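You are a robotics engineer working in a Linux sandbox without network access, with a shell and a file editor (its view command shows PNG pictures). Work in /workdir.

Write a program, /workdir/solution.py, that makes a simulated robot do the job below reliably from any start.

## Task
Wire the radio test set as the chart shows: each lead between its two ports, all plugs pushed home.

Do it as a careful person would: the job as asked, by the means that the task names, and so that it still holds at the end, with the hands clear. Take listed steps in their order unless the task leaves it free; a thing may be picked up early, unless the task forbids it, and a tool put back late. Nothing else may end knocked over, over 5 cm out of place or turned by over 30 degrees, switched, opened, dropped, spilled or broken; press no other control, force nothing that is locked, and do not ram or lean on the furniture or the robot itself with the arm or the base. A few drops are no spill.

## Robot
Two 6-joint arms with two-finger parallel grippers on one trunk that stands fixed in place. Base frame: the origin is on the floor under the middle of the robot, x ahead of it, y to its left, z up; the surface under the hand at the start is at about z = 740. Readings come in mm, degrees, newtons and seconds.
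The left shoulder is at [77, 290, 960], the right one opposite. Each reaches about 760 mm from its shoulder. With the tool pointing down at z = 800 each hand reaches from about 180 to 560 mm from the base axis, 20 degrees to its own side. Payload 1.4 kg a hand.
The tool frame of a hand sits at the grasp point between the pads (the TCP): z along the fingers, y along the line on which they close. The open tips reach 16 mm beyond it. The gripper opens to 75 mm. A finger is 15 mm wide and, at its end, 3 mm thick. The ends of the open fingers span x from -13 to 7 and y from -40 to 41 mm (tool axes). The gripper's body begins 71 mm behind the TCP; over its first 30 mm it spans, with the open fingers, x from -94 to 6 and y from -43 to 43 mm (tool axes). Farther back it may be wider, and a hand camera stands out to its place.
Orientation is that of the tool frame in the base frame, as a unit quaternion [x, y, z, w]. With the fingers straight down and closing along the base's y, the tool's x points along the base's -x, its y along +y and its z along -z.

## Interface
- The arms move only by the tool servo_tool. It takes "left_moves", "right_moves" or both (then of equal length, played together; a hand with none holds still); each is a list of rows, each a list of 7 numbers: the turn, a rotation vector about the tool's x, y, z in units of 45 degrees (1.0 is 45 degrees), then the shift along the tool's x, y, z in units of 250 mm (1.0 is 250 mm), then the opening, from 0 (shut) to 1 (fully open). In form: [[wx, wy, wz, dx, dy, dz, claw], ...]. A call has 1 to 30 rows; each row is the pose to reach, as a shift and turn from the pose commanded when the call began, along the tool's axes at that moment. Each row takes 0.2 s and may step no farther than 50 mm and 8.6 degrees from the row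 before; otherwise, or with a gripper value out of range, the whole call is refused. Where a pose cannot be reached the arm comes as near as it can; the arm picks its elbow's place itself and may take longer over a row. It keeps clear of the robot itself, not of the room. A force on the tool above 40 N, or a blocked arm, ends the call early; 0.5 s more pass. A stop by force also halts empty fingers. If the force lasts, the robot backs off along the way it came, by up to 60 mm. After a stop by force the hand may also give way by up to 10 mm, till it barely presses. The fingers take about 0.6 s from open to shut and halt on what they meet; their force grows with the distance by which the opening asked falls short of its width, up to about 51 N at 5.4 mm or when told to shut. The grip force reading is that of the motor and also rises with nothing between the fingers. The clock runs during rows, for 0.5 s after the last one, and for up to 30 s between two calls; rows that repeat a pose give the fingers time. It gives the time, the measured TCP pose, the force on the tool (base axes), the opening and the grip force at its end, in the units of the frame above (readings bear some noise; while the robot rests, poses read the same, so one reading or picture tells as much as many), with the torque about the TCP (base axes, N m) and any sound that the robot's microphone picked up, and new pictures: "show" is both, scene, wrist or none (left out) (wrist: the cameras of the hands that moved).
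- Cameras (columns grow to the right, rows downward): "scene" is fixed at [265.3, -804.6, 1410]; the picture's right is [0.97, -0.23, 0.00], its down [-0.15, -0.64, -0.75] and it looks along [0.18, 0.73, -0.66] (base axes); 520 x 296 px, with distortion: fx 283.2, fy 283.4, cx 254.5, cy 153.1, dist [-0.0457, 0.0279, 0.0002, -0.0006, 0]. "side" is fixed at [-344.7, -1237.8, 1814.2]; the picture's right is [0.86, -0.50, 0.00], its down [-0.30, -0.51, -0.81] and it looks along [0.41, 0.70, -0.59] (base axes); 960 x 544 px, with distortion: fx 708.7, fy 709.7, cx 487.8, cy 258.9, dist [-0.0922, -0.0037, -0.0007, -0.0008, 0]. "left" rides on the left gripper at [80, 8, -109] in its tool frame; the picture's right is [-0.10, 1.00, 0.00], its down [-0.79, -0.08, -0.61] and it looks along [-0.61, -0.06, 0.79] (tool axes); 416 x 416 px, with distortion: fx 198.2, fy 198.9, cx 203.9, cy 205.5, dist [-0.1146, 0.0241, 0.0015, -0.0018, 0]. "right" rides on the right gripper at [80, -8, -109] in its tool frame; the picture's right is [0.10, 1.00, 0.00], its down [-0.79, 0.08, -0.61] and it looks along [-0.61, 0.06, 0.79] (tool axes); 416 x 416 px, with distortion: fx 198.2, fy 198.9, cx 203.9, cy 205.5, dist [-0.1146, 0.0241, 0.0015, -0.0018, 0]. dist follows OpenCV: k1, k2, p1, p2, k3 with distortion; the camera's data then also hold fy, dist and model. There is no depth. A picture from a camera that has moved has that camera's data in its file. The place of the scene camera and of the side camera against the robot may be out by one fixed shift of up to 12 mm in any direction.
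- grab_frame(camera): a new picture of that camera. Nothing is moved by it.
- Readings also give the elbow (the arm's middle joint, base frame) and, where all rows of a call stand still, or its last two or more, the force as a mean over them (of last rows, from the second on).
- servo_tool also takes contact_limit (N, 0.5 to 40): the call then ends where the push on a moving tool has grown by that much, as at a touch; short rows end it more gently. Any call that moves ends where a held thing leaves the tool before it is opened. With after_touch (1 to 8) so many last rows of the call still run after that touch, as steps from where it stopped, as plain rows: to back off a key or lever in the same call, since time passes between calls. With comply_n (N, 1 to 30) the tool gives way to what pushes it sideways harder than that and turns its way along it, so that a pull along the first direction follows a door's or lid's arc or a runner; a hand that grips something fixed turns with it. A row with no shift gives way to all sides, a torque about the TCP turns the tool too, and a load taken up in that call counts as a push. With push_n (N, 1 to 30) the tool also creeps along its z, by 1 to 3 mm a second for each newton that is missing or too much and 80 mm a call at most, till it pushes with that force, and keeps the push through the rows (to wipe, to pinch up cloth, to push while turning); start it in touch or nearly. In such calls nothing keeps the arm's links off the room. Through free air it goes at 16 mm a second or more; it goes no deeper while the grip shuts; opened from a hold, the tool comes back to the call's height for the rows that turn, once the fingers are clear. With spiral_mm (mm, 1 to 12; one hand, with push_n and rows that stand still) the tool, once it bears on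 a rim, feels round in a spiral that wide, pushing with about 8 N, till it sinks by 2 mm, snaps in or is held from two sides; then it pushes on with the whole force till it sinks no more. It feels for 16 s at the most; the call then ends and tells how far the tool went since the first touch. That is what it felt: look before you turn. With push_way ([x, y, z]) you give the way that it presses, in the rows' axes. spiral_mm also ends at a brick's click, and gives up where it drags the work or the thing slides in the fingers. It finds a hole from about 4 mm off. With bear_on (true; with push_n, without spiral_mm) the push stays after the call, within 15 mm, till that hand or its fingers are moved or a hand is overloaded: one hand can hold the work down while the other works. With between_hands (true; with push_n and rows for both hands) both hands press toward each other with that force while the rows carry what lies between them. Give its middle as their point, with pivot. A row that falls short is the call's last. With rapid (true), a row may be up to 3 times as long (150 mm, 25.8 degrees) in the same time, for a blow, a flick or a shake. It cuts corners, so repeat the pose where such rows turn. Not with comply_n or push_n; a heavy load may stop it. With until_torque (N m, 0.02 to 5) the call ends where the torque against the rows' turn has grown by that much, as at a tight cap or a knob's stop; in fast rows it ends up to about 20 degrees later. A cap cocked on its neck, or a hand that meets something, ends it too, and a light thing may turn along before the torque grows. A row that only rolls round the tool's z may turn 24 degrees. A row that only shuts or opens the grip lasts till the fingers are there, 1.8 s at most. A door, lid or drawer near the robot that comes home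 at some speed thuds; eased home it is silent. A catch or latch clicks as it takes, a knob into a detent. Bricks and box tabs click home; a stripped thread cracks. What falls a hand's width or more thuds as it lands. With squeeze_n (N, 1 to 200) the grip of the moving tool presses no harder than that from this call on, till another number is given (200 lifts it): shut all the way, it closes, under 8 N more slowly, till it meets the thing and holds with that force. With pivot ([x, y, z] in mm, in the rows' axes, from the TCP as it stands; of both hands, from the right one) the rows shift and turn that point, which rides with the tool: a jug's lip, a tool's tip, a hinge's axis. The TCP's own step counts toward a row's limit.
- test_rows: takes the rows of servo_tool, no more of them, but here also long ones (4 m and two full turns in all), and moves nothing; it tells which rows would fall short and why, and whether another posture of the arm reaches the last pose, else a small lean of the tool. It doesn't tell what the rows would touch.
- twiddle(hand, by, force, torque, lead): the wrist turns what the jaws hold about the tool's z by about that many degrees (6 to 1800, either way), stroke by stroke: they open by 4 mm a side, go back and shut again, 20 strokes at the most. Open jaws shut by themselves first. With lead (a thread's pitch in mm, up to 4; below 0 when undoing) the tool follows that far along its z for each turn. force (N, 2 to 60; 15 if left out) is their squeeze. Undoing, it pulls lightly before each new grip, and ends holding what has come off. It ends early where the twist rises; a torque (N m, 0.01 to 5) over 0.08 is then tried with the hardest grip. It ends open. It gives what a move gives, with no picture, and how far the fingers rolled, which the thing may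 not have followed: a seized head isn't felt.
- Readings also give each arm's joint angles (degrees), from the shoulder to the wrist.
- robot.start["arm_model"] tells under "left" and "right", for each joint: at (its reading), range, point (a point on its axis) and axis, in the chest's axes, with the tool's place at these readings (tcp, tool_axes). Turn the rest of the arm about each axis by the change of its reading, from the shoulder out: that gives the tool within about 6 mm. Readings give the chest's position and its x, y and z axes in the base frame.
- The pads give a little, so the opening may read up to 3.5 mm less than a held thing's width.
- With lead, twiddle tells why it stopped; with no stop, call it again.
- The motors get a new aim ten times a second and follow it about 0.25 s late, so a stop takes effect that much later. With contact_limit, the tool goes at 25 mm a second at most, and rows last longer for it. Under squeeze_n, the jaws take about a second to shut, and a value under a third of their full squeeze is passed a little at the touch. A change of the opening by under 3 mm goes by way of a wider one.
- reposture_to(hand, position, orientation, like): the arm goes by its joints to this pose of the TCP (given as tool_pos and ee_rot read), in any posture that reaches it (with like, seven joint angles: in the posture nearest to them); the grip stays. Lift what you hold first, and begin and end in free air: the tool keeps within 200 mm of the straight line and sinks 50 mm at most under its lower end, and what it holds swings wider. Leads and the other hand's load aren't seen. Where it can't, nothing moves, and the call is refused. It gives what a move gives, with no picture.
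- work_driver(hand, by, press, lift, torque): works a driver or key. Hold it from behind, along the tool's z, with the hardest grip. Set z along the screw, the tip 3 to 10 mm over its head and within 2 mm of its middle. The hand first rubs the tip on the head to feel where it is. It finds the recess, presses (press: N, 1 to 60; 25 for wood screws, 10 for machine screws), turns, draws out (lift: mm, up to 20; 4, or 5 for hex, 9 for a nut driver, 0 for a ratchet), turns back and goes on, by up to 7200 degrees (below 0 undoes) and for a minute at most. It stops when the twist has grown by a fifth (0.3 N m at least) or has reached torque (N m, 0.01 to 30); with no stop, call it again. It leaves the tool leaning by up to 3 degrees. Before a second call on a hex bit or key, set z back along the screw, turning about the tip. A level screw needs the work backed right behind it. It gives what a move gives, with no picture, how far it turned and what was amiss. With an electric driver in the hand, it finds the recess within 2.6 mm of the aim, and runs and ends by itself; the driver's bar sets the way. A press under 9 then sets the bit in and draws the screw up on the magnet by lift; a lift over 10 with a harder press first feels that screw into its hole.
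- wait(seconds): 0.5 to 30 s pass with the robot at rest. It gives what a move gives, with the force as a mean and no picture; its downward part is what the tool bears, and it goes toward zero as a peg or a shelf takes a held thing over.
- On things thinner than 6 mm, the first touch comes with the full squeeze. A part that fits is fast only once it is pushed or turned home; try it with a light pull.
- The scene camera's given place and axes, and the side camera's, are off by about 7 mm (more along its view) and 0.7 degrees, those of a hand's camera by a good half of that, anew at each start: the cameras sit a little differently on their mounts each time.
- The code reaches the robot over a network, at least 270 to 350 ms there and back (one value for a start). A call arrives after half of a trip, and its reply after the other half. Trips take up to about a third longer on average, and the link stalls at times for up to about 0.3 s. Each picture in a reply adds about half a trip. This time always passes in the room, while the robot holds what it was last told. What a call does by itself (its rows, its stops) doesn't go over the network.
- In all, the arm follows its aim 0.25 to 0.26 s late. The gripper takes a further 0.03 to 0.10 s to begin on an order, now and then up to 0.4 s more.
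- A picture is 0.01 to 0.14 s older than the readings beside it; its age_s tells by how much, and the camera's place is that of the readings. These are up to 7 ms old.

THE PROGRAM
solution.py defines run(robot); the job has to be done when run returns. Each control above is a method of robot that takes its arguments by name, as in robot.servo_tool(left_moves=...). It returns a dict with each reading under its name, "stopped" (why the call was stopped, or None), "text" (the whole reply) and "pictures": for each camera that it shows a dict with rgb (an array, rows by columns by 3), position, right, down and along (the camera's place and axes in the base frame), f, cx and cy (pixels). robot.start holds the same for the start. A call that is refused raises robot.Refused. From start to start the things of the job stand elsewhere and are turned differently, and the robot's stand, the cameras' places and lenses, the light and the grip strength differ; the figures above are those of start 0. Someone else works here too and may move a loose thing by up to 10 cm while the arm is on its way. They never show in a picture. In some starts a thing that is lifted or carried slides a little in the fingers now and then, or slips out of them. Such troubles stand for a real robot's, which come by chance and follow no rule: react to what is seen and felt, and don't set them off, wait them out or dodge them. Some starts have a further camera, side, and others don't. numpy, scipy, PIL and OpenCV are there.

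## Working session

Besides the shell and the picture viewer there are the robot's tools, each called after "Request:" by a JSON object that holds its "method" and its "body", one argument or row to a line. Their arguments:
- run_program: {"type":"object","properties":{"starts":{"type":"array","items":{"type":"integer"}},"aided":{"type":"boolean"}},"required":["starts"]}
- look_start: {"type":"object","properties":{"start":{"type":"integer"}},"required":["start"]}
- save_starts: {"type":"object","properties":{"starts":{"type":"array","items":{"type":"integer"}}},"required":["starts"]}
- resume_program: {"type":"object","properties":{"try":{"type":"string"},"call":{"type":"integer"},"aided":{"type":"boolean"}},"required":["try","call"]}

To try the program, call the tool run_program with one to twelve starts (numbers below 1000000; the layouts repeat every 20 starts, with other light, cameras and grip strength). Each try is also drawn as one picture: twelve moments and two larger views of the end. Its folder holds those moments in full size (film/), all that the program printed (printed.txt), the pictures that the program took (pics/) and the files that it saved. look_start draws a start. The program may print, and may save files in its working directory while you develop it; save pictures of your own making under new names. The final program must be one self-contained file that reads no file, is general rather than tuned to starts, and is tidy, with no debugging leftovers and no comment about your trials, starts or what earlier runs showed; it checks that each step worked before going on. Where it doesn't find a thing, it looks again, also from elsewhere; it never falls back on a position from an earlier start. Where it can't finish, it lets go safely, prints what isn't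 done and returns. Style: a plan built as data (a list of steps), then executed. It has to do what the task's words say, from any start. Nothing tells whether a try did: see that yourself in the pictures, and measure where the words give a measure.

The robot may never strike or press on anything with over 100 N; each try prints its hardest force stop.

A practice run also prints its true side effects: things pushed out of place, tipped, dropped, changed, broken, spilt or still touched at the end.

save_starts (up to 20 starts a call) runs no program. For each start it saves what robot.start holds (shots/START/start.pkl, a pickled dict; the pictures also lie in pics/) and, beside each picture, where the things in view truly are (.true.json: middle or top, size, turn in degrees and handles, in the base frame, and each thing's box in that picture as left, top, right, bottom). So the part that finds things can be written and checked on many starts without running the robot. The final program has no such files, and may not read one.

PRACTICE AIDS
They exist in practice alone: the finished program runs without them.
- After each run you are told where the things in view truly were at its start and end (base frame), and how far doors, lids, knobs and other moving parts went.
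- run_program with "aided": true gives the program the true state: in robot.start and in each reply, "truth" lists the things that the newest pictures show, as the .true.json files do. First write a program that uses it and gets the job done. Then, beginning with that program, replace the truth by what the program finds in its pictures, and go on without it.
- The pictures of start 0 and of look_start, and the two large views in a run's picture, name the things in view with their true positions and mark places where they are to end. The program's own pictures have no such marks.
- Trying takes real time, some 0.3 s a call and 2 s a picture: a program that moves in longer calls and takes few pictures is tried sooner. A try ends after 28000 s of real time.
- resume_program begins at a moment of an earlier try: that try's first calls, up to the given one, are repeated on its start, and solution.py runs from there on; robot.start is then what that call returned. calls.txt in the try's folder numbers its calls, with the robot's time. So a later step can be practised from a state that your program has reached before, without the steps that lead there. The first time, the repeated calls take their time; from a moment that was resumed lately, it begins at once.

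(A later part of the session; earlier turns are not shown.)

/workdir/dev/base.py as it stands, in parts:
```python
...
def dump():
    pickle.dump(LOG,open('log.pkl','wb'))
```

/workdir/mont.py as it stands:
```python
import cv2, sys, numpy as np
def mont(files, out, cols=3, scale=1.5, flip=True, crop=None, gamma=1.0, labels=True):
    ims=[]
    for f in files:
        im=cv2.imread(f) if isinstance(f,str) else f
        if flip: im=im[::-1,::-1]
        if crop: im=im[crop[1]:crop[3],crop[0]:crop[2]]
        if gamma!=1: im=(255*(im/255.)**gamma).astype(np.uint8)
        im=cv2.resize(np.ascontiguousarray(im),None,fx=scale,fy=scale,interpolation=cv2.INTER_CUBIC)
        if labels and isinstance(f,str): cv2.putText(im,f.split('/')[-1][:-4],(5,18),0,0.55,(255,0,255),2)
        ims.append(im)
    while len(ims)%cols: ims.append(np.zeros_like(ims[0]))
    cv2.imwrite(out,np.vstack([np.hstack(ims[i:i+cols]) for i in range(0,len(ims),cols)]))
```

```bash
cd /workdir; head -16 runs/003_start2/printed.txt | cut -c1-200; python3 -c "
import pickle
L=pickle.load(open('runs/003_start2/log.pkl','rb'))
for e in L:
    t=[l for l in e['r']['text'].split('\n') if not l.startswith(('left_','right_','chest','clock','left joints','right joints'))]
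    if t: print(e['r'].get('clock'),t)
print(L[5]['r'].keys())
"
```

```text
park right t=1.9 cmd [ 300. -420.  980.] [-0. -0.  0.] err [-5.4  5.1 -0.6] [-0.8 -1.5  0.2] f [-2.1  0.7 -1.9] w 75.0 q [-22.6, 7.2, 0.0, 97.2, 76.5, 90.1, -21.0] stop None
cal left t=3.9 cmd [311.5 310.  926. ] [20.   2.4 -2.3] err [-0.2  2.2 -0.4] [-0.8 -0.3  0.3] f [2.3 0.7 0.1] w 75.0 q [-4.3, -11.4, 0.0, 127.1, 45.2, 87.4, -1.4] stop None
cal left t=6.3 cmd [397.2 260.  822.5] [35.  -4.5  0.6] err [1.5 1.5 5.4] [ 0.2 -0.3 -0.4] f [-0.3  1.3  1.1] w 0.0 q [6.9, 7.4, 0.0, 139.3, -1.7, 91.3, 1.5] stop None
cal left t=9.3 cmd [343.1 210.  910.3] [-10.   -8.5   3.5] err [0.7 4.1 1.8] [ 0.8 -0.5  0.3] f [-1.2  0.9 -1.6] w 0.0 q [16.9, 25.6, 0.0, 91.0, 73.1, 92.4, 8.4] stop None
cal left t=11.3 cmd [336.3 160.  874.3] [-10.  -18.3  -1.2] err [3.  1.4 6.2] [0.9 0.3 0.8] f [ 0.5 -0.7  0.4] w 0.0 q [24.7, 30.1, 0.0, 91.6, 67.3, 88.5, 6.6] stop None
cal left t=14.4 cmd [393.8 110.  812.1] [ 45.  -11.   -0.2] err [ 3.4 -1.9  6.1] [ 0.4 -0.5 -0.4] f [-0.1  1.   1.4] w 75.0 q [34.5, 16.1, 0.0, 137.7, -16.8, 105.7, 17.0] stop None
cal left t=17.4 cmd [376.9  60.  928.5] [ 5.  11.2  0.5] err [-0.3 -0.1  3.1] [ 1.1 -0.5 -0.1] f [-2.5  1.9 -1.1] w 0.0 q [34.7, 31.8, 0.0, 74.1, 70.2, 94.6, 45.2] stop None
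cal left t=20.1 cmd [403.6  10.  805.4] [45.   0.8 -4.6] err [ 0.6 -1.3  8.7] [-0.2  0.3 -1.2] f [-0.8  0.7  1.5] w 0.0 q [47.1, 29.0, 0.0, 116.8, -2.3, 118.5, 41.0] stop None
cal left t=22.9 cmd [362.1 -40.  899.9] [5.  5.7 5. ] err [0.6 1.2 8.2] [ 1.3 -0.7 -0.6] f [-2.8  4.  -1.2] w 0.0 q [46.7, 52.6, 0.0, 44.1, 82.9, 97.7, 51.5] stop None
cal left t=25.5 cmd [336.7 -90.  892.3] [ 20.  -21.9   1.7] err [ -3.7   1.9 -10.7] [-2.   0.5  0.3] f [ 1.8 -3.2 -0.4] w 75.0 q [56.1, 43.3, 0.0, 66.5, 56.2, 101.7, 32.9] stop None
cal left t=26.9 cmd [ 347.4 -140.   918.2] [-10.  -12.    4.1] err [ -1.7  21.7 -10.7] [23.6 -7.2 -3.6] f [-2.6  2.9 -1.3] w 0.0 q [55.5, 62.9, 0.0, 24.3, 82.1, 98.3, 35.4] stop None
cal left t=29.9 cmd [393.9 -90.  828.2] [ 35.  -17.6   3.8] err [18.6 11.7 -9.2] [18.4 -6.8 -0.6] f [ 1.3 -2.2 -1.5] w 0.0 q [53.6, 37.3, 0.0, 108.2, -14.4, 114.9, 16.1] stop None
cal left t=31.9 cmd [395.4 -40.  839.4] [ 35.  -15.4   3.6] err [ 26.1  18.2 -17.3] [18.6 -5.6 -0.5] f [ 1.2 -2.5 -0.6] w 0.0 q [48.3, 31.2, 0.0, 118.6, -19.7, 113.4, 14.7] stop None
cal left t=34.6 cmd [368.4  10.  856.5] [20.  18.1  4.5] err [ 26.1  23.6 -35.9] [15.5 -8.4 -9.8] f [ 0.2  0.8 -1.8] w 74.8 q [43.9, 27.2, 0.0, 112.5, 13.8, 114.9, 49.3] stop None
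cal left t=37.4 cmd [321.9  60.  887.8] [  5.  -24.6   1.7] err [ 35.7  24.9 -46.7] [20.  -5.9  2.3] f [ 1.8 -1.9  0.5] w 0.0 q [38.3, 16.5, 0.0, 119.7, 19.3, 96.8, 5.4] stop None
cal left t=39.3 cmd [322.6 110.  916.8] [  5.  -14.2   1.7] err [ 38.2  30.5 -51.2] [20.3 -7.3 -0.6] f [ 1.1 -0.7 -0.6] w 0.0 q [29.2, 7.9, 0.0, 124.2, 22.9, 94.2, 6.5] stop None
26.9 ['left hand out of reach, approached as far as the arm can: row 2 (row 2: joint 4 at its end (1 is at the shoulder); short by 4.0 mm and 2.0 degrees)']
None ['taken']
None ['taken']
dict_keys(['stopped', 'text', 'clock', 'left_tool_pos', 'left_ee_rot', 'left_wrist_force', 'left_mean force', 'left_ft_torque', 'left_grip_width', 'left_grip_force', 'left_joint angles', 'left_elbow', 'right_tool_pos', 'right_ee_rot', 'right_wrist_force', 'right_mean force', 'right_ft_torque', 'right_grip_width', 'right_grip_force', 'right_joint angles', 'right_elbow', "left joints allow a turn about the tool's z of", 'chest position', 'chest axes', 'truth', 'pictures'])
```

```bash
cd /workdir; ls runs/003_start0/pics/*.png | tail -4; python3 -c "
from mont import *
import glob
f=sorted(glob.glob('runs/003_start0/pics/*right.png'))[-3:]
mont(f,'v/a.png',scale=3,crop=(110,80,320,300),gamma=0.6)
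"
```

```text
runs/003_start0/pics/065_right.png
runs/003_start0/pics/070_right.png
runs/003_start0/pics/073_right.png
runs/003_start0/pics/075_right.png
```

View /workdir/v/a.png

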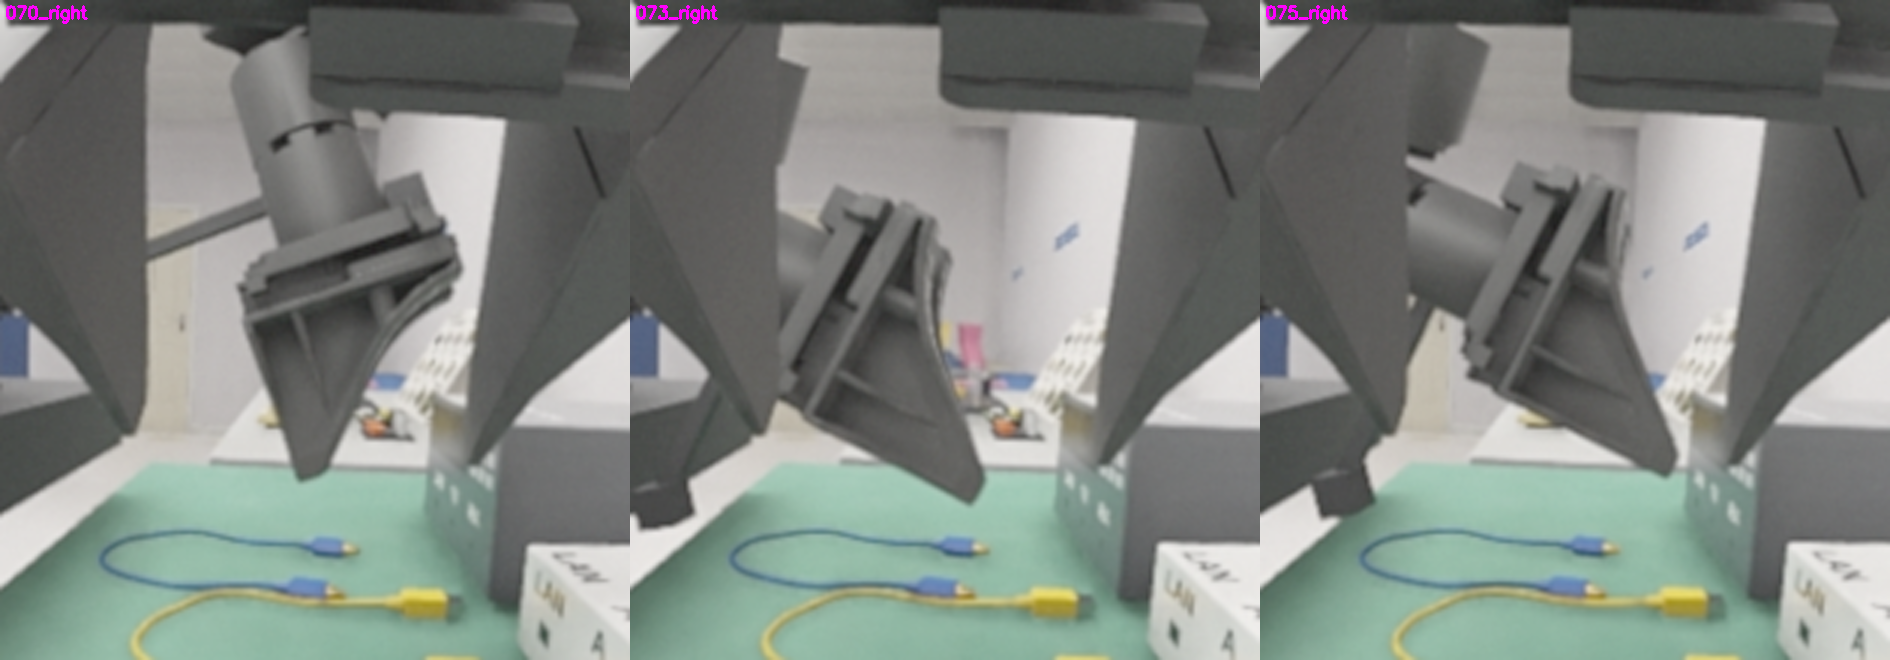

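```bash
cd /workdir; cat > dev/geo0.py <<'EOF'
import json, numpy as np, cv2
def load(f):
    d=json.load(open(f)); return d
def ray(d,u,v):
    K=np.array([[d['f'],0,d['cx']],[0,d['fy'],d['cy']],[0,0,1]])
    x,y=cv2.undistortPoints(np.array([[[u,v]]],float),K,np.array(d['dist'],float)).ravel()
    return np.array(d['position']), x*np.array(d['right'])+y*np.array(d['down'])+np.array(d['along'])
def onz(d,u,v,z):
    o,r=ray(d,u,v); return o+r*(z-o[2])/r[2]
def face(d,bl,br,pts,cv):
    a=onz(d,*cv(bl),742); b=onz(d,*cv(br),742); e=(b-a)/np.linalg.norm(b-a); n=np.cross(e,[0,0,1])
    print('bl',a.round(),'br',b.round(),'W',np.linalg.norm(b-a).round(1))
    for k,p in pts.items():
        o,r=ray(d,*cv(p)); X=o+r*((a-o)@n)/(r@n); print(k,((X-a)@e).round(1),(X[2]-740).round(1))
cv=lambda p:((p[0]+.5)/3-.5+380,(p[1]+.5)/3-.5+60)
face(load('shots/1/pics/000_side.json'),(50,632),(374,318),dict(tl=(50,543),tr=(374,242),LAN=(92,564),A=(149,509),B=(201,457),C=(254,408),DC=(348,318)),cv)
face(load('shots/0/pics/000_side.json'),(610,735),(783,892),dict(tl=(617,618),tr=(800,775),MAIN=(642,743),AUX=(686,785),DC=(733,828)),cv)
cv=lambda p:(p[0]-960,p[1])
face(load('shots/1/pics/000_side.json'),(1238,388),(1333,296),dict(tl=(1214,333),tr=(1325,230),LAN=(1261,352),TX=(1289,326),RX=(1315,302)),cv)
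EOF
python3 dev/geo0.py
```

```text
bl [467. 184. 742.] br [ 467. -147.  742.] W 331.1
tl 8.6 56.3
tr 329.3 58.2
LAN 38.8 19.3
A 90.4 19.6
B 140.4 21.2
C 194.4 20.2
DC 299.2 20.6
bl [ 501. -234.  742.] br [ 504. -442.  742.] W 208.2
tl -5.8 113.2
tr 204.6 111.0
MAIN 38.4 21.2
AUX 93.0 19.0
DC 148.5 18.3
bl [465. 443. 742.] br [464. 246. 742.] W 197.0
tl -4.1 115.3
tr 203.2 125.2
LAN 49.9 24.2
TX 105.2 23.2
RX 160.2 22.0
```

```bash
cd /workdir; cat > dev/geo1.py <<'EOF'
import json, numpy as np, cv2
def KD(d): return np.array([[d['f'],0,d['cx']],[0,d['fy'],d['cy']],[0,0,1]]), np.array(d['dist'],float)
def rect(name,off,pts,W,H,s=3):
    p='runs/002_start0/pics/'+name
    d=json.load(open(p+'.json')); im=cv2.imread(p+'.png'); K,D=KD(d)
    obj=np.array([[u,-v,0] for (u,v),_ in pts],float)
    px=np.array([[415-((x-off[0]+.5)/1.5-.5),415-((y-off[1]+.5)/1.5-.5)] for _,(x,y) in pts])
    ok,r,t=cv2.solvePnP(obj,px,K,D,flags=cv2.SOLVEPNP_IPPE); r,t=cv2.solvePnPRefineLM(obj,px,K,D,r,t)
    print(name,(cv2.projectPoints(obj,r,t,K,D)[0][:,0]-px).round(1).tolist(), (-cv2.Rodrigues(r)[0].T@t).ravel())
    u,v=np.meshgrid(np.arange(-W/2-20,W/2+20,1/s),np.arange(H+15,-15,-1/s))
    m=cv2.projectPoints(np.stack([u,-v,0*u],-1).reshape(-1,3),r,t,K,D)[0].reshape(*u.shape,2).astype(np.float32)
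    return cv2.remap(im,m,None,cv2.INTER_CUBIC)
a=rect('013_right',(0,624),[((-125,22),(58,941)),((-75,22),(116,945)),((-25,22),(181,950)),((25,22),(253,955)),((75,22),(329,960)),((-160,58),(23,893)),((160,2),(454,998)),((-160,2),(27,968))],320,58,4)
b=rect('003_left',(1248,0),[((-55,22),(1499,367)),((0,22),(1578,361)),((55,22),(1655,355)),((-100,2),(1427,402)),((100,2),(1711,381))],200,120,4)
c=rect('010_right',(624,0),[((-55,22),(910,326)),((0,22),(976,329)),((-100,2),(859,348)),((100,2),(1096,356)),((-100,112),(862,207))],200,120,4)
bc=np.hstack([b,c]); a=np.pad(a,((0,0),(0,bc.shape[1]-a.shape[1]),(0,0)))
cv2.imwrite('v/a.png',np.vstack([a,bc]))
EOF
python3 dev/geo1.py
```

```text
013_right [[-1.6, -0.9], [-0.9, -1.0], [-0.2, -0.6], [0.6, -0.3], [0.9, 0.0], [0.5, 0.3], [-0.8, 0.7], [1.2, 1.9]] [  77.62364154  -52.54387658 -190.76908663]
003_left [[1.0, 0.4], [-1.1, -0.5], [0.6, -1.2], [-0.2, 0.3], [-0.2, 1.1]] [ -44.08161345  -20.26026926 -199.79781136]
010_right [[-1.1, 0.7], [-2.1, 0.4], [1.4, 1.4], [0.5, -0.8], [1.4, -1.6]] [ -30.23868167  -60.74373017 -238.22495675]
```

View /workdir/v/a.png

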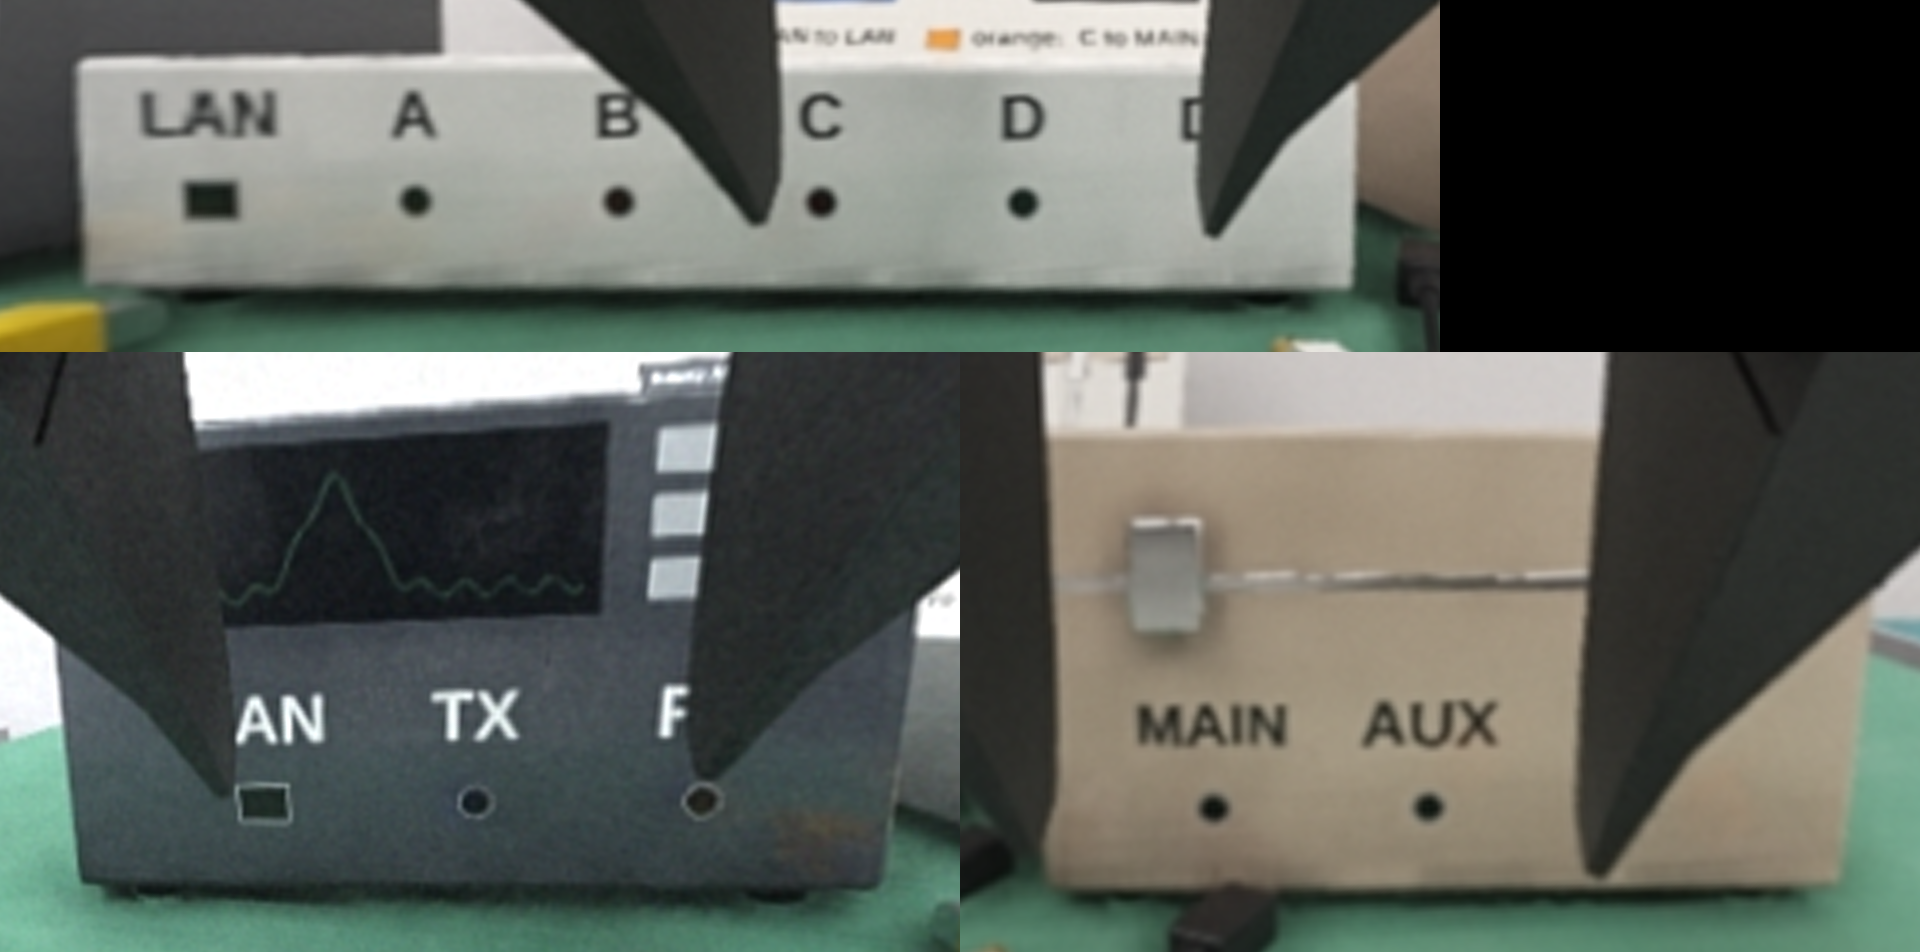

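```bash
cd /workdir; cat > dev/vis0.py <<'EOF'
import numpy as np, cv2, pickle
from scipy.spatial.transform import Rotation as Rot
TABLE=740.
def arc(cx,cy,rx,ry,a,b):
    t=np.radians(np.linspace(a,b,9)); return list(zip(cx+rx*np.cos(t),cy+ry*np.sin(t)))
# letter: advance, strokes; cap height 1
GLYPHS={
 'A':(1.05,[[(.14,0),(.52,1),(.90,0)],[(.27,.33),(.77,.33)]]),
 'B':(1.05,[[(.2,0),(.2,1)],[(.2,.92)]+arc(.6,.72,.22,.2,90,-90)+[(.2,.52)]+arc(.62,.3,.26,.22,90,-90)+[(.2,.08)]]),
 'C':(1.05,[arc(.55,.5,.39,.43,35,325)]),
 'D':(1.05,[[(.2,0),(.2,1)],[(.2,.92)]+arc(.5,.5,.38,.42,90,-90)+[(.2,.08)]]),
 'I':(.40,[[(.2,0),(.2,1)]]),
 'L':(.89,[[(.2,1),(.2,.08),(.85,.08)]]),
 'M':(1.21,[[(.19,0),(.2,1),(.605,.05),(1.01,1),(1.02,0)]]),
 'N':(1.05,[[(.19,0),(.2,1),(.85,0),(.86,1)]]),
 'R':(1.05,[[(.2,0),(.2,1)],[(.2,.92)]+arc(.6,.69,.26,.23,90,-90)+[(.2,.46)],[(.58,.46),(.89,0)]]),
 'T':(.89,[[(.02,.92),(.87,.92)],[(.445,.92),(.445,0)]]),
 'U':(1.05,[[(.19,1)]+arc(.52,.38,.33,.31,180,360)+[(.85,1)]]),
 'X':(.97,[[(.13,0),(.82,1)],[(.15,1),(.84,0)]])}
UNITS={'analyser':dict(W=200,H=120,ink=1,pitch=52,ports=['LAN','TX','RX'],y=310,pv=22,lv=43,cap=11),
       'switch':dict(W=320,H=58,ink=-1,pitch=50,ports=['LAN','A','B','C','D','DC'],y=-20,pv=22,lv=43,cap=11),
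       'chamber':dict(W=200,H=112,ink=-1,pitch=52,ports=['MAIN','AUX','DC'],y=-350,pv=22,lv=43,cap=11)}
def port_u(U,i): return (i-(len(U['ports'])-1)/2)*U['pitch']
def draw_face(U,s=4):
    W,H=U['W'],64
    im=np.zeros((int(H*s),int(W*s)),np.uint8)
    P=lambda p:np.round((np.c_[np.array(p)[:,0]+W/2,H-np.array(p)[:,1]]*s-.5)*16).astype(np.int32)
    for i,n in enumerate(U['ports']):
        u=port_u(U,i); cap=U['cap']*(0.92 if n=='MAIN' else 1)
        x=u-cap*sum(GLYPHS[c][0] for c in n)/2
        t=np.zeros_like(im)
        for c in n:
            for st in GLYPHS[c][1]:
                cv2.polylines(t,[P(np.array(st)*cap+[x,U['lv']-cap/2])],False,255,int(round(.18*cap*s))-1,cv2.LINE_AA,4)
            x+=cap*GLYPHS[c][0]
        t[:int(round((H-U['lv']-cap/2)*s))]=0; t[int(round((H-U['lv']+cap/2)*s)):]=0
        im|=t
        o=np.array([(-6.5,-4.7),(6.5,-4.7),(6.5,4.7),(-6.5,4.7)]) if n=='LAN' else np.array(arc(0,0,3.6,3.6,0,180)+arc(0,0,3.6,3.6,180,360))
        if U['ink']<0: cv2.fillPoly(im,[P(o+[u,U['pv']])],255,cv2.LINE_AA,4)
    return im.astype(np.float32)/255
class View:
    def __init__(s,pic):
        s.rgb=pic['rgb']; s.R=np.array([pic['right'],pic['down'],pic['along']],float).T
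        s.R=Rot.from_matrix(s.R).as_matrix(); s.t=np.array(pic['position'],float)
        s.R0,s.t0=s.R.copy(),s.t.copy()
        s.f=np.array([pic['f'],pic['fy']]); s.c=np.array([pic['cx'],pic['cy']]); s.d=np.array(pic['dist'],float)
        s.gray=cv2.cvtColor(s.rgb,cv2.COLOR_RGB2GRAY).astype(np.float32)
    def pix(s,C):
        z=np.maximum(C[...,2],1e-3); x=np.clip(C[...,0]/z,-2.2,2.2); y=np.clip(C[...,1]/z,-2.2,2.2)
        r=x*x+y*y; k1,k2,p1,p2,k3=s.d; g=1+r*(k1+r*(k2+r*k3))
        return np.stack([x*g+2*p1*x*y+p2*(r+2*x*x),y*g+p1*(r+2*y*y)+2*p2*x*y],-1)*s.f+s.c
    def proj(s,X,R=None,t=None):
        return s.pix((X-(s.t if t is None else t))@(s.R if R is None else R))
    def sample(s,im,X):
        return cv2.remap(im,s.proj(X).astype(np.float32),None,cv2.INTER_LINEAR,borderMode=cv2.BORDER_REPLICATE)
def face_pts(pose,u,v):
    x,y,a=pose; u=np.asarray(u,float); v=np.asarray(v,float)
    return np.stack([x+u*np.sin(a),y-u*np.cos(a),TABLE+v+0*u],-1)
def inkness(view,sign):
    g=np.log(cv2.GaussianBlur(view.gray,(0,0),.6)+25)*sign
    return np.minimum(cv2.morphologyEx(g,cv2.MORPH_TOPHAT,np.ones((11,11),np.uint8)),.6)
def search(view,U):
    ink=cv2.GaussianBlur(inkness(view,U['ink']),(0,0),1.0)
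    T=cv2.resize(cv2.GaussianBlur(draw_face(U,4),(0,0),8),None,fx=1/8,fy=1/8,interpolation=cv2.INTER_AREA)[5:27,6:-6]
    h,w=T.shape; best=(-1,)
    u,v=np.meshgrid(np.arange(-w-140,w+140,2.)+1,np.arange(54+40,10-40,-2.)-1)
    for x in range(430,620,14):
        for a in np.radians([-15,-9,-3,3,9,15]):
            for r in np.radians([-7.5,-5,-2.5,0,2.5,5,7.5]):
                X=face_pts((x,U['y'],a),u*np.cos(r)-(v-32)*np.sin(r),32+u*np.sin(r)+(v-32)*np.cos(r))
                m=cv2.matchTemplate(view.sample(ink,X),T,cv2.TM_CCOEFF_NORMED)
                _,sc,_,(j,i)=cv2.minMaxLoc(m)
                if sc>best[0]: best=(sc,x,a,r,X[i:i+h,j:j+w])
    return best
if __name__=='__main__':
    import time
    L=[e for e in pickle.load(open('runs/003_start0/log.pkl','rb')) if e['tag']=='cal']
    print(len(L))
    for k in (1,4,6,23,24,25,30,31):
        v=View(L[k]['r']['pictures'][L[k]['side']])
        for n,U in UNITS.items():
            t=time.time(); b=search(v,U); print(k,n,np.round(b[0],2),b[1],np.degrees(b[2:4]).round(),b[4].mean((0,1)).round(),round(time.time()-t,1))
    cv2.imwrite('v/a.png',np.vstack([np.pad(draw_face(U),((0,0),(0,(320-U['W'])*4))) for U in UNITS.values()])*255)
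EOF
python3 dev/vis0.py
```

```text
44
1 analyser 0.92 458 [-3.  0.] [457. 290. 774.] 0.7
1 switch 0.73 458 [-3.  0.] [458. -26. 764.] 1.1
1 chamber 0.5 528 [-15.  -5.] [ 564. -214.  772.] 0.8
4 analyser 0.57 584 [-15.  -7.] [617. 434. 749.] 0.6
4 switch 0.71 458 [-3. -2.] [458. -20. 766.] 0.8
4 chamber 0.55 430 [-15.  -5.] [ 438. -319.  753.] 0.8
6 analyser 0.64 556 [-15.   0.] [561. 329. 812.] 0.8
6 switch 0.83 458 [-3. -2.] [458. -26. 774.] 0.9
6 chamber 0.5 612 [9. 0.] [ 627. -447.  796.] 1.0
23 analyser 0.55 612 [-15.   7.] [647. 441. 728.] 0.9
23 switch 0.56 444 [3. 0.] [445. -38. 792.] 1.1
23 chamber 0.87 458 [3. 0.] [ 458. -346.  796.] 0.8
24 analyser 0.53 444 [-15.   7.] [421. 224. 770.] 0.8
24 switch 0.37 472 [-9.  5.] [470. -29. 777.] 1.0
24 chamber 0.71 458 [3. 0.] [ 457. -336.  790.] 0.7
25 analyser 0.53 612 [15.  0.] [648. 175. 752.] 0.7
25 switch 0.44 444 [ 3. -2.] [444. -29. 796.] 1.0
25 chamber 0.91 458 [3. 0.] [ 457. -334.  792.] 0.7
30 analyser 0.8 472 [ 9. -2.] [469. 327. 787.] 0.8
30 switch 0.8 458 [3. 0.] [458. -24. 790.] 1.0
30 chamber 0.51 612 [9. 7.] [ 614. -364.  742.] 0.8
31 analyser 0.64 612 [-15.  -2.] [627. 364. 814.] 0.7
31 switch 0.71 458 [-3.  0.] [458. -16. 784.] 1.0
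31 chamber 0.62 458 [3. 2.] [ 456. -311.  788.] 0.6[ WARN:0@20.677] global loadsave.cpp:1063 imwrite_ Unsupported depth image for selected encoder is fallbacked to CV_8U.
```

View /workdir/v/a.png

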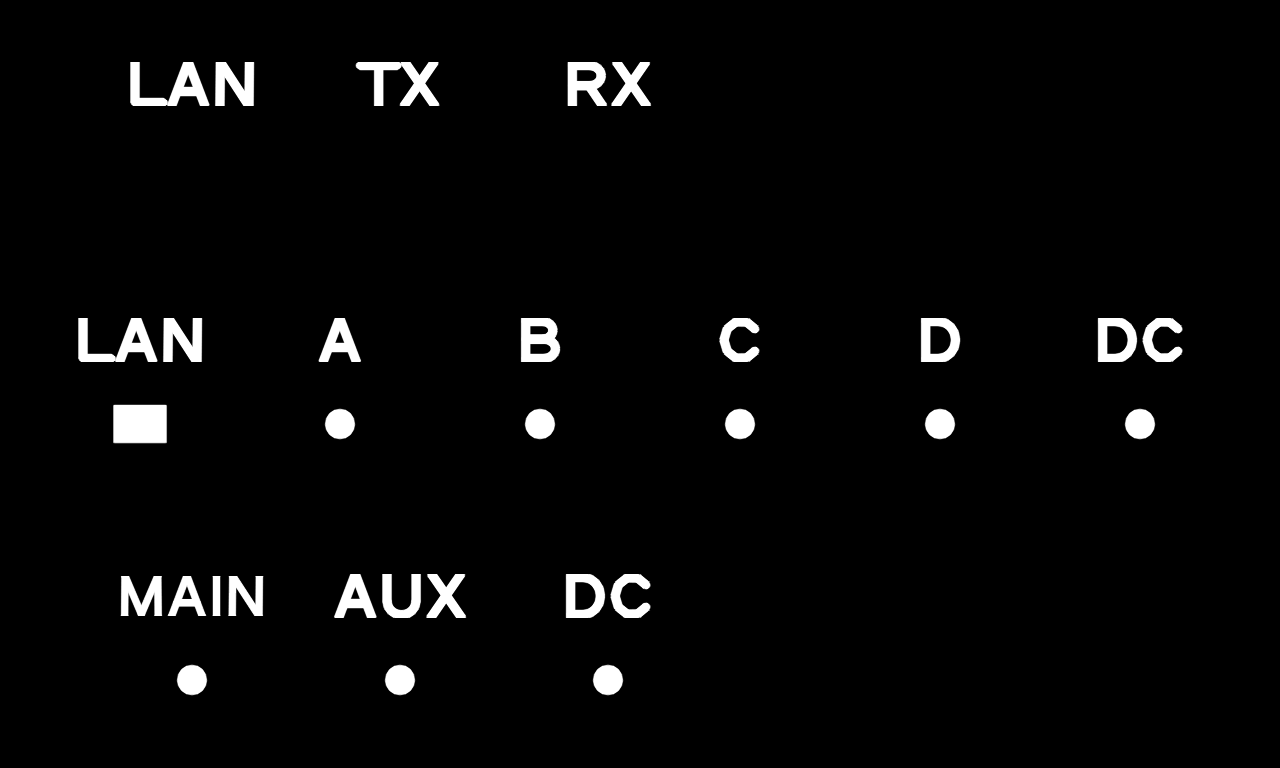

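```bash
cd /workdir; cat > dev/ba0.py <<'EOF'
import sys; sys.path.insert(0,'dev')
from vis0 import *
from scipy.optimize import least_squares
def twists(model,q):
    R=np.eye(3); t=np.zeros(3); out=[]
    for j in (0,1,3,4,5,6):
        a=np.array(model['axis'][j]); a/=np.linalg.norm(a); p=np.array(model['point'][j])
        out.append((R@a,R@p+t+[0,0,960]))
        Rj=Rot.from_rotvec(a*np.radians(q[j]-model['at'][j])).as_matrix()
        t=R@(p-Rj@p)+t; R=R@Rj
    return out, R@np.array(model['tcp'])+t+[0,0,960], R@np.array(model['tool_axes']).T
def marks(U):
    out=[]
    for i,n in enumerate(U['ports']):
        u=port_u(U,i); w=U['cap']*sum(GLYPHS[c][0] for c in n)/2
        out.append((u,U['lv'],w+3,9))
        out.append((u,U['pv'],10 if n=='LAN' else 7.5,7.5))
    return out
S=2
def face_img(U):
    T=draw_face(U,4)
    if U['ink']>0:
        V=dict(U,ink=-1); ports=draw_face(V,4)-T
        ring=cv2.dilate(ports,cv2.getStructuringElement(cv2.MORPH_ELLIPSE,(5,5)))
        ports=cv2.erode(ports,np.ones((3,3)))
        T=T+(ring-ports)*.3-ports*.15
    return cv2.resize(T*U['ink'],None,fx=S/4,fy=S/4,interpolation=cv2.INTER_AREA)
FI={n:face_img(U) for n,U in UNITS.items()}
def measure(view,name,pose,rad):
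    U=UNITS[name]; out=[]
    for k,(u,v,w,h) in enumerate(marks(U)):
        c=face_pts(pose,[u,u+1,u],[v,v,v+1]); p=view.proj(c)
        if not (8<p[0].min() and p[0].max()<408): continue
        su,sv=np.linalg.norm(p[1]-p[0]),np.linalg.norm(p[2]-p[0])
        if min(su,sv)<.3: continue
        j0,j1=[int(round((u+U['W']/2+d)*S)) for d in (-w,w)]; i0,i1=[int(round((64-v+d)*S)) for d in (-h,h)]
        T=cv2.GaussianBlur(FI[name],(0,0),.8*S/su,sigmaY=.8*S/sv)[i0:i1,j0:j1]
        r=int(rad*S)
        uu,vv=np.meshgrid((np.arange(j0-r,j1+r)+.5)/S-U['W']/2,64-(np.arange(i0-r,i1+r)+.5)/S)
        I=view.sample(view.gray,face_pts(pose,uu,vv))
        m=cv2.matchTemplate(I,T,cv2.TM_CCOEFF_NORMED); _,sc,_,(j,i)=cv2.minMaxLoc(m)
        if sc<.75 or min(i,j)==0 or max(i,j)==2*r: continue
        dj=.5*(m[i,j-1]-m[i,j+1])/(m[i,j-1]-2*m[i,j]+m[i,j+1]); di=.5*(m[i-1,j]-m[i+1,j])/(m[i-1,j]-2*m[i,j]+m[i+1,j])
        out.append((name,k,view.proj(face_pts(pose,u+(j+dj-r)/S,v-(i+di-r)/S)),sc))
    return out
def fitpose(view,obs,poses,sig=(8,.07)):
    X=np.array([face_pts(poses[n],*marks(UNITS[n])[k][:2]) for n,k,_,_ in obs]); P=np.array([o[2] for o in obs])
    def f(d): return np.r_[(view.proj(X,Rot.from_rotvec(d[3:]).as_matrix()@view.R0,view.t0+d[:3])-P).ravel()/.4,d[:3]/sig[0],d[3:]/sig[1]]
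    r=least_squares(f,np.zeros(6),loss='soft_l1'); d=r.x
    view.R,view.t=Rot.from_rotvec(d[3:]).as_matrix()@view.R0,view.t0+d[:3]
    return d,np.linalg.norm(r.fun[:-6].reshape(-1,2),axis=1)*.4
def load(run,start):
    am=pickle.load(open(f'shots/{start}/start.pkl','rb'))['arm_model']
    V=[]
    for e in pickle.load(open(f'runs/{run}/log.pkl','rb')):
        if e['tag']!='cal': continue
        s=e['side']; v=View(e['r']['pictures'][s]); v.side=s; v.q=np.array(e['r'][s+'_joint angles']); v.e=e
        v.tp=np.array(e['r'][s+'_tool_pos']); v.tR=Rot.from_quat(e['r'][s+'_ee_rot']).as_matrix()
        v.tw,p,R=twists(am[s],v.q); v.fkerr=(p-v.tp,Rot.from_matrix(R@v.tR.T).as_rotvec(degrees=True)); v.run=run
        V.append(v)
    return V
if __name__=='__main__':
  for run,st in (('003_start0',0),('003_start2',2)):
    V=load(run,st)
    print(np.round(V[5].fkerr,2),np.round(V[30].fkerr,2))
    res=[{n:search(v,U) for n,U in UNITS.items()} for v in V]
    for k,r in enumerate(res): print(k,{n:(round(b[0],2),b[4].mean((0,1)).round().tolist(),np.degrees(b[2:4]).round().tolist()) for n,b in r.items() if b[0]>.75})
    pickle.dump(res,open(f'v/{run}_search.pkl','wb'))
EOF
python3 dev/ba0.py
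```

```text
[[ 0.54  0.38  0.01]
 [ 0.01 -0.02  0.07]] [[-0.21 -0.28 -0.26]
 [-0.04  0.05 -0.05]]
0 {'analyser': (0.95, [443.0, 290.0, 782.0], [-3.0, 0.0])}
1 {'analyser': (0.92, [457.0, 290.0, 774.0], [-3.0, 0.0])}
2 {'analyser': (0.86, [459.0, 291.0, 792.0], [3.0, -7.0])}
3 {'analyser': (0.96, [457.0, 288.0, 802.0], [-3.0, 0.0])}
4 {}
5 {'analyser': (0.91, [472.0, 302.0, 789.0], [3.0, -7.0])}
6 {'switch': (0.83, [458.0, -26.0, 774.0], [-3.0, -2.0])}
7 {'switch': (0.88, [458.0, -22.0, 798.0], [-3.0, 0.0])}
8 {'switch': (0.83, [458.0, -20.0, 798.0], [-3.0, 0.0])}
9 {'chamber': (0.89, [446.0, -311.0, 756.0], [-3.0, -2.0])}
10 {'chamber': (0.91, [472.0, -343.0, 760.0], [-3.0, -2.0])}
11 {'chamber': (0.9, [472.0, -351.0, 756.0], [-3.0, -2.0])}
12 {'analyser': (0.8, [473.0, 293.0, 787.0], [3.0, -2.0])}
13 {'chamber': (0.84, [459.0, -332.0, 761.0], [-3.0, -2.0])}
14 {'analyser': (0.76, [459.0, 295.0, 787.0], [3.0, -5.0]), 'chamber': (0.82, [458.0, -344.0, 756.0], [-3.0, 0.0])}
15 {'switch': (0.77, [457.0, 3.0, 759.0], [3.0, -2.0])}
16 {'analyser': (0.91, [457.0, 298.0, 774.0], [-3.0, 0.0]), 'chamber': (0.75, [471.0, -374.0, 746.0], [-3.0, 0.0])}
17 {'analyser': (0.83, [457.0, 284.0, 766.0], [-3.0, 0.0])}
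18 {'analyser': (0.89, [445.0, 298.0, 781.0], [3.0, -2.0]), 'switch': (0.77, [457.0, -36.0, 766.0], [-3.0, 0.0])}
19 {}
20 {'analyser': (0.83, [457.0, 298.0, 786.0], [-3.0, 0.0])}
21 {}
22 {'chamber': (0.79, [472.0, -343.0, 796.0], [3.0, -2.0])}
23 {'chamber': (0.87, [458.0, -346.0, 796.0], [3.0, 0.0])}
24 {}
25 {'chamber': (0.91, [457.0, -334.0, 792.0], [3.0, 0.0])}
26 {}
27 {'chamber': (0.94, [457.0, -325.0, 801.0], [3.0, -2.0])}
28 {'chamber': (0.91, [456.0, -319.0, 799.0], [3.0, -2.0])}
29 {'analyser': (0.87, [458.0, 303.0, 806.0], [3.0, -5.0])}
30 {'analyser': (0.8, [469.0, 327.0, 787.0], [9.0, -2.0]), 'switch': (0.8, [458.0, -24.0, 790.0], [3.0, 0.0])}
31 {}
32 {'analyser': (0.95, [445.0, 282.0, 794.0], [3.0, 0.0]), 'switch': (0.83, [458.0, -26.0, 792.0], [3.0, 0.0])}
33 {'switch': (0.79, [458.0, -24.0, 790.0], [3.0, 0.0])}
34 {'chamber': (0.94, [457.0, -322.0, 790.0], [3.0, 0.0])}
35 {}
36 {'switch': (0.75, [458.0, -28.0, 810.0], [3.0, -2.0]), 'chamber': (0.92, [457.0, -327.0, 808.0], [3.0, -5.0])}
37 {'analyser': (0.84, [445.0, 282.0, 800.0], [3.0, 0.0]), 'switch': (0.78, [459.0, -32.0, 798.0], [3.0, 0.0])}
38 {'chamber': (0.9, [458.0, -344.0, 794.0], [3.0, 0.0])}
39 {'analyser': (0.82, [433.0, 250.0, 808.0], [3.0, 0.0]), 'switch': (0.84, [458.0, -28.0, 798.0], [3.0, 0.0])}
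40 {'switch': (0.8, [459.0, -32.0, 792.0], [3.0, 0.0])}
41 {'chamber': (0.85, [443.0, -365.0, 795.0], [-3.0, 2.0])}
42 {'chamber': (0.94, [458.0, -344.0, 810.0], [3.0, -2.0])}
43 {'chamber': (0.96, [457.0, -332.0, 792.0], [3.0, 0.0])}
[[-0.58 -0.38 -0.49]
 [ 0.1   0.15 -0.03]] [[ 0.03  0.32  0.19]
 [ 0.02 -0.01  0.1 ]]
0 {}
1 {'analyser': (0.88, [480.0, 177.0, 796.0], [15.0, -2.0])}
2 {'switch': (0.84, [535.0, -152.0, 770.0], [3.0, -2.0])}
3 {}
4 {'switch': (0.81, [535.0, -159.0, 790.0], [3.0, 2.0])}
5 {'switch': (0.93, [535.0, -160.0, 782.0], [3.0, 0.0])}
6 {'switch': (0.77, [508.0, -156.0, 792.0], [9.0, 0.0])}
7 {'analyser': (0.79, [549.0, 178.0, 754.0], [15.0, -7.0])}
8 {}
9 {'switch': (0.79, [507.0, -154.0, 786.0], [3.0, 0.0]), 'chamber': (0.83, [534.0, -464.0, 770.0], [3.0, 0.0])}
10 {'chamber': (0.85, [534.0, -457.0, 801.0], [3.0, 2.0])}
11 {'chamber': (0.86, [549.0, -481.0, 802.0], [3.0, 2.0])}
12 {}
13 {'chamber': (0.76, [547.0, -452.0, 790.0], [3.0, 0.0])}
14 {'switch': (0.84, [535.0, -152.0, 784.0], [3.0, 0.0])}
15 {'switch': (0.85, [535.0, -155.0, 792.0], [3.0, 2.0])}
16 {'analyser': (0.9, [494.0, 174.0, 788.0], [15.0, -2.0])}
17 {'analyser': (0.8, [480.0, 175.0, 786.0], [15.0, 2.0])}
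18 {'analyser': (0.92, [507.0, 179.0, 784.0], [9.0, -2.0]), 'switch': (0.79, [549.0, -154.0, 772.0], [3.0, 0.0])}
19 {'analyser': (0.8, [505.0, 193.0, 787.0], [9.0, -2.0])}
20 {'analyser': (0.93, [507.0, 176.0, 786.0], [9.0, -5.0])}
21 {}
22 {'analyser': (0.79, [535.0, 174.0, 768.0], [3.0, -2.0]), 'chamber': (0.81, [521.0, -491.0, 796.0], [3.0, -2.0])}
23 {'chamber': (0.96, [521.0, -490.0, 808.0], [3.0, 0.0])}
24 {'chamber': (0.95, [506.0, -474.0, 800.0], [3.0, 0.0])}
25 {'chamber': (0.93, [506.0, -463.0, 799.0], [3.0, -2.0])}
26 {'analyser': (0.88, [548.0, 185.0, 771.0], [9.0, -7.0])}
27 {'analyser': (0.92, [549.0, 178.0, 789.0], [9.0, -7.0]), 'switch': (0.87, [521.0, -160.0, 796.0], [-3.0, 0.0]), 'chamber': (0.92, [535.0, -478.0, 780.0], [-3.0, 0.0])}
28 {'analyser': (0.87, [549.0, 176.0, 772.0], [9.0, -7.0])}
29 {'analyser': (0.85, [535.0, 175.0, 774.0], [3.0, -5.0])}
30 {}
31 {'switch': (0.89, [507.0, -150.0, 778.0], [3.0, -2.0])}
32 {'analyser': (0.92, [550.0, 174.0, 800.0], [15.0, -5.0])}
33 {'analyser': (0.89, [551.0, 172.0, 794.0], [15.0, -5.0])}
34 {'chamber': (0.82, [505.0, -446.0, 780.0], [3.0, -2.0])}
35 {}
36 {'chamber': (0.89, [506.0, -457.0, 799.0], [3.0, -2.0])}
37 {'analyser': (0.88, [560.0, 198.0, 791.0], [9.0, -2.0])}
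38 {'chamber': (0.96, [507.0, -478.0, 806.0], [3.0, 0.0])}
39 {'analyser': (0.87, [570.0, 219.0, 772.0], [9.0, -2.0]), 'chamber': (0.83, [521.0, -491.0, 802.0], [3.0, -2.0])}
40 {'analyser': (0.76, [577.0, 265.0, 764.0], [9.0, 0.0])}
41 {}
42 {}
43 {'chamber': (0.81, [506.0, -461.0, 791.0], [3.0, -2.0])}
```

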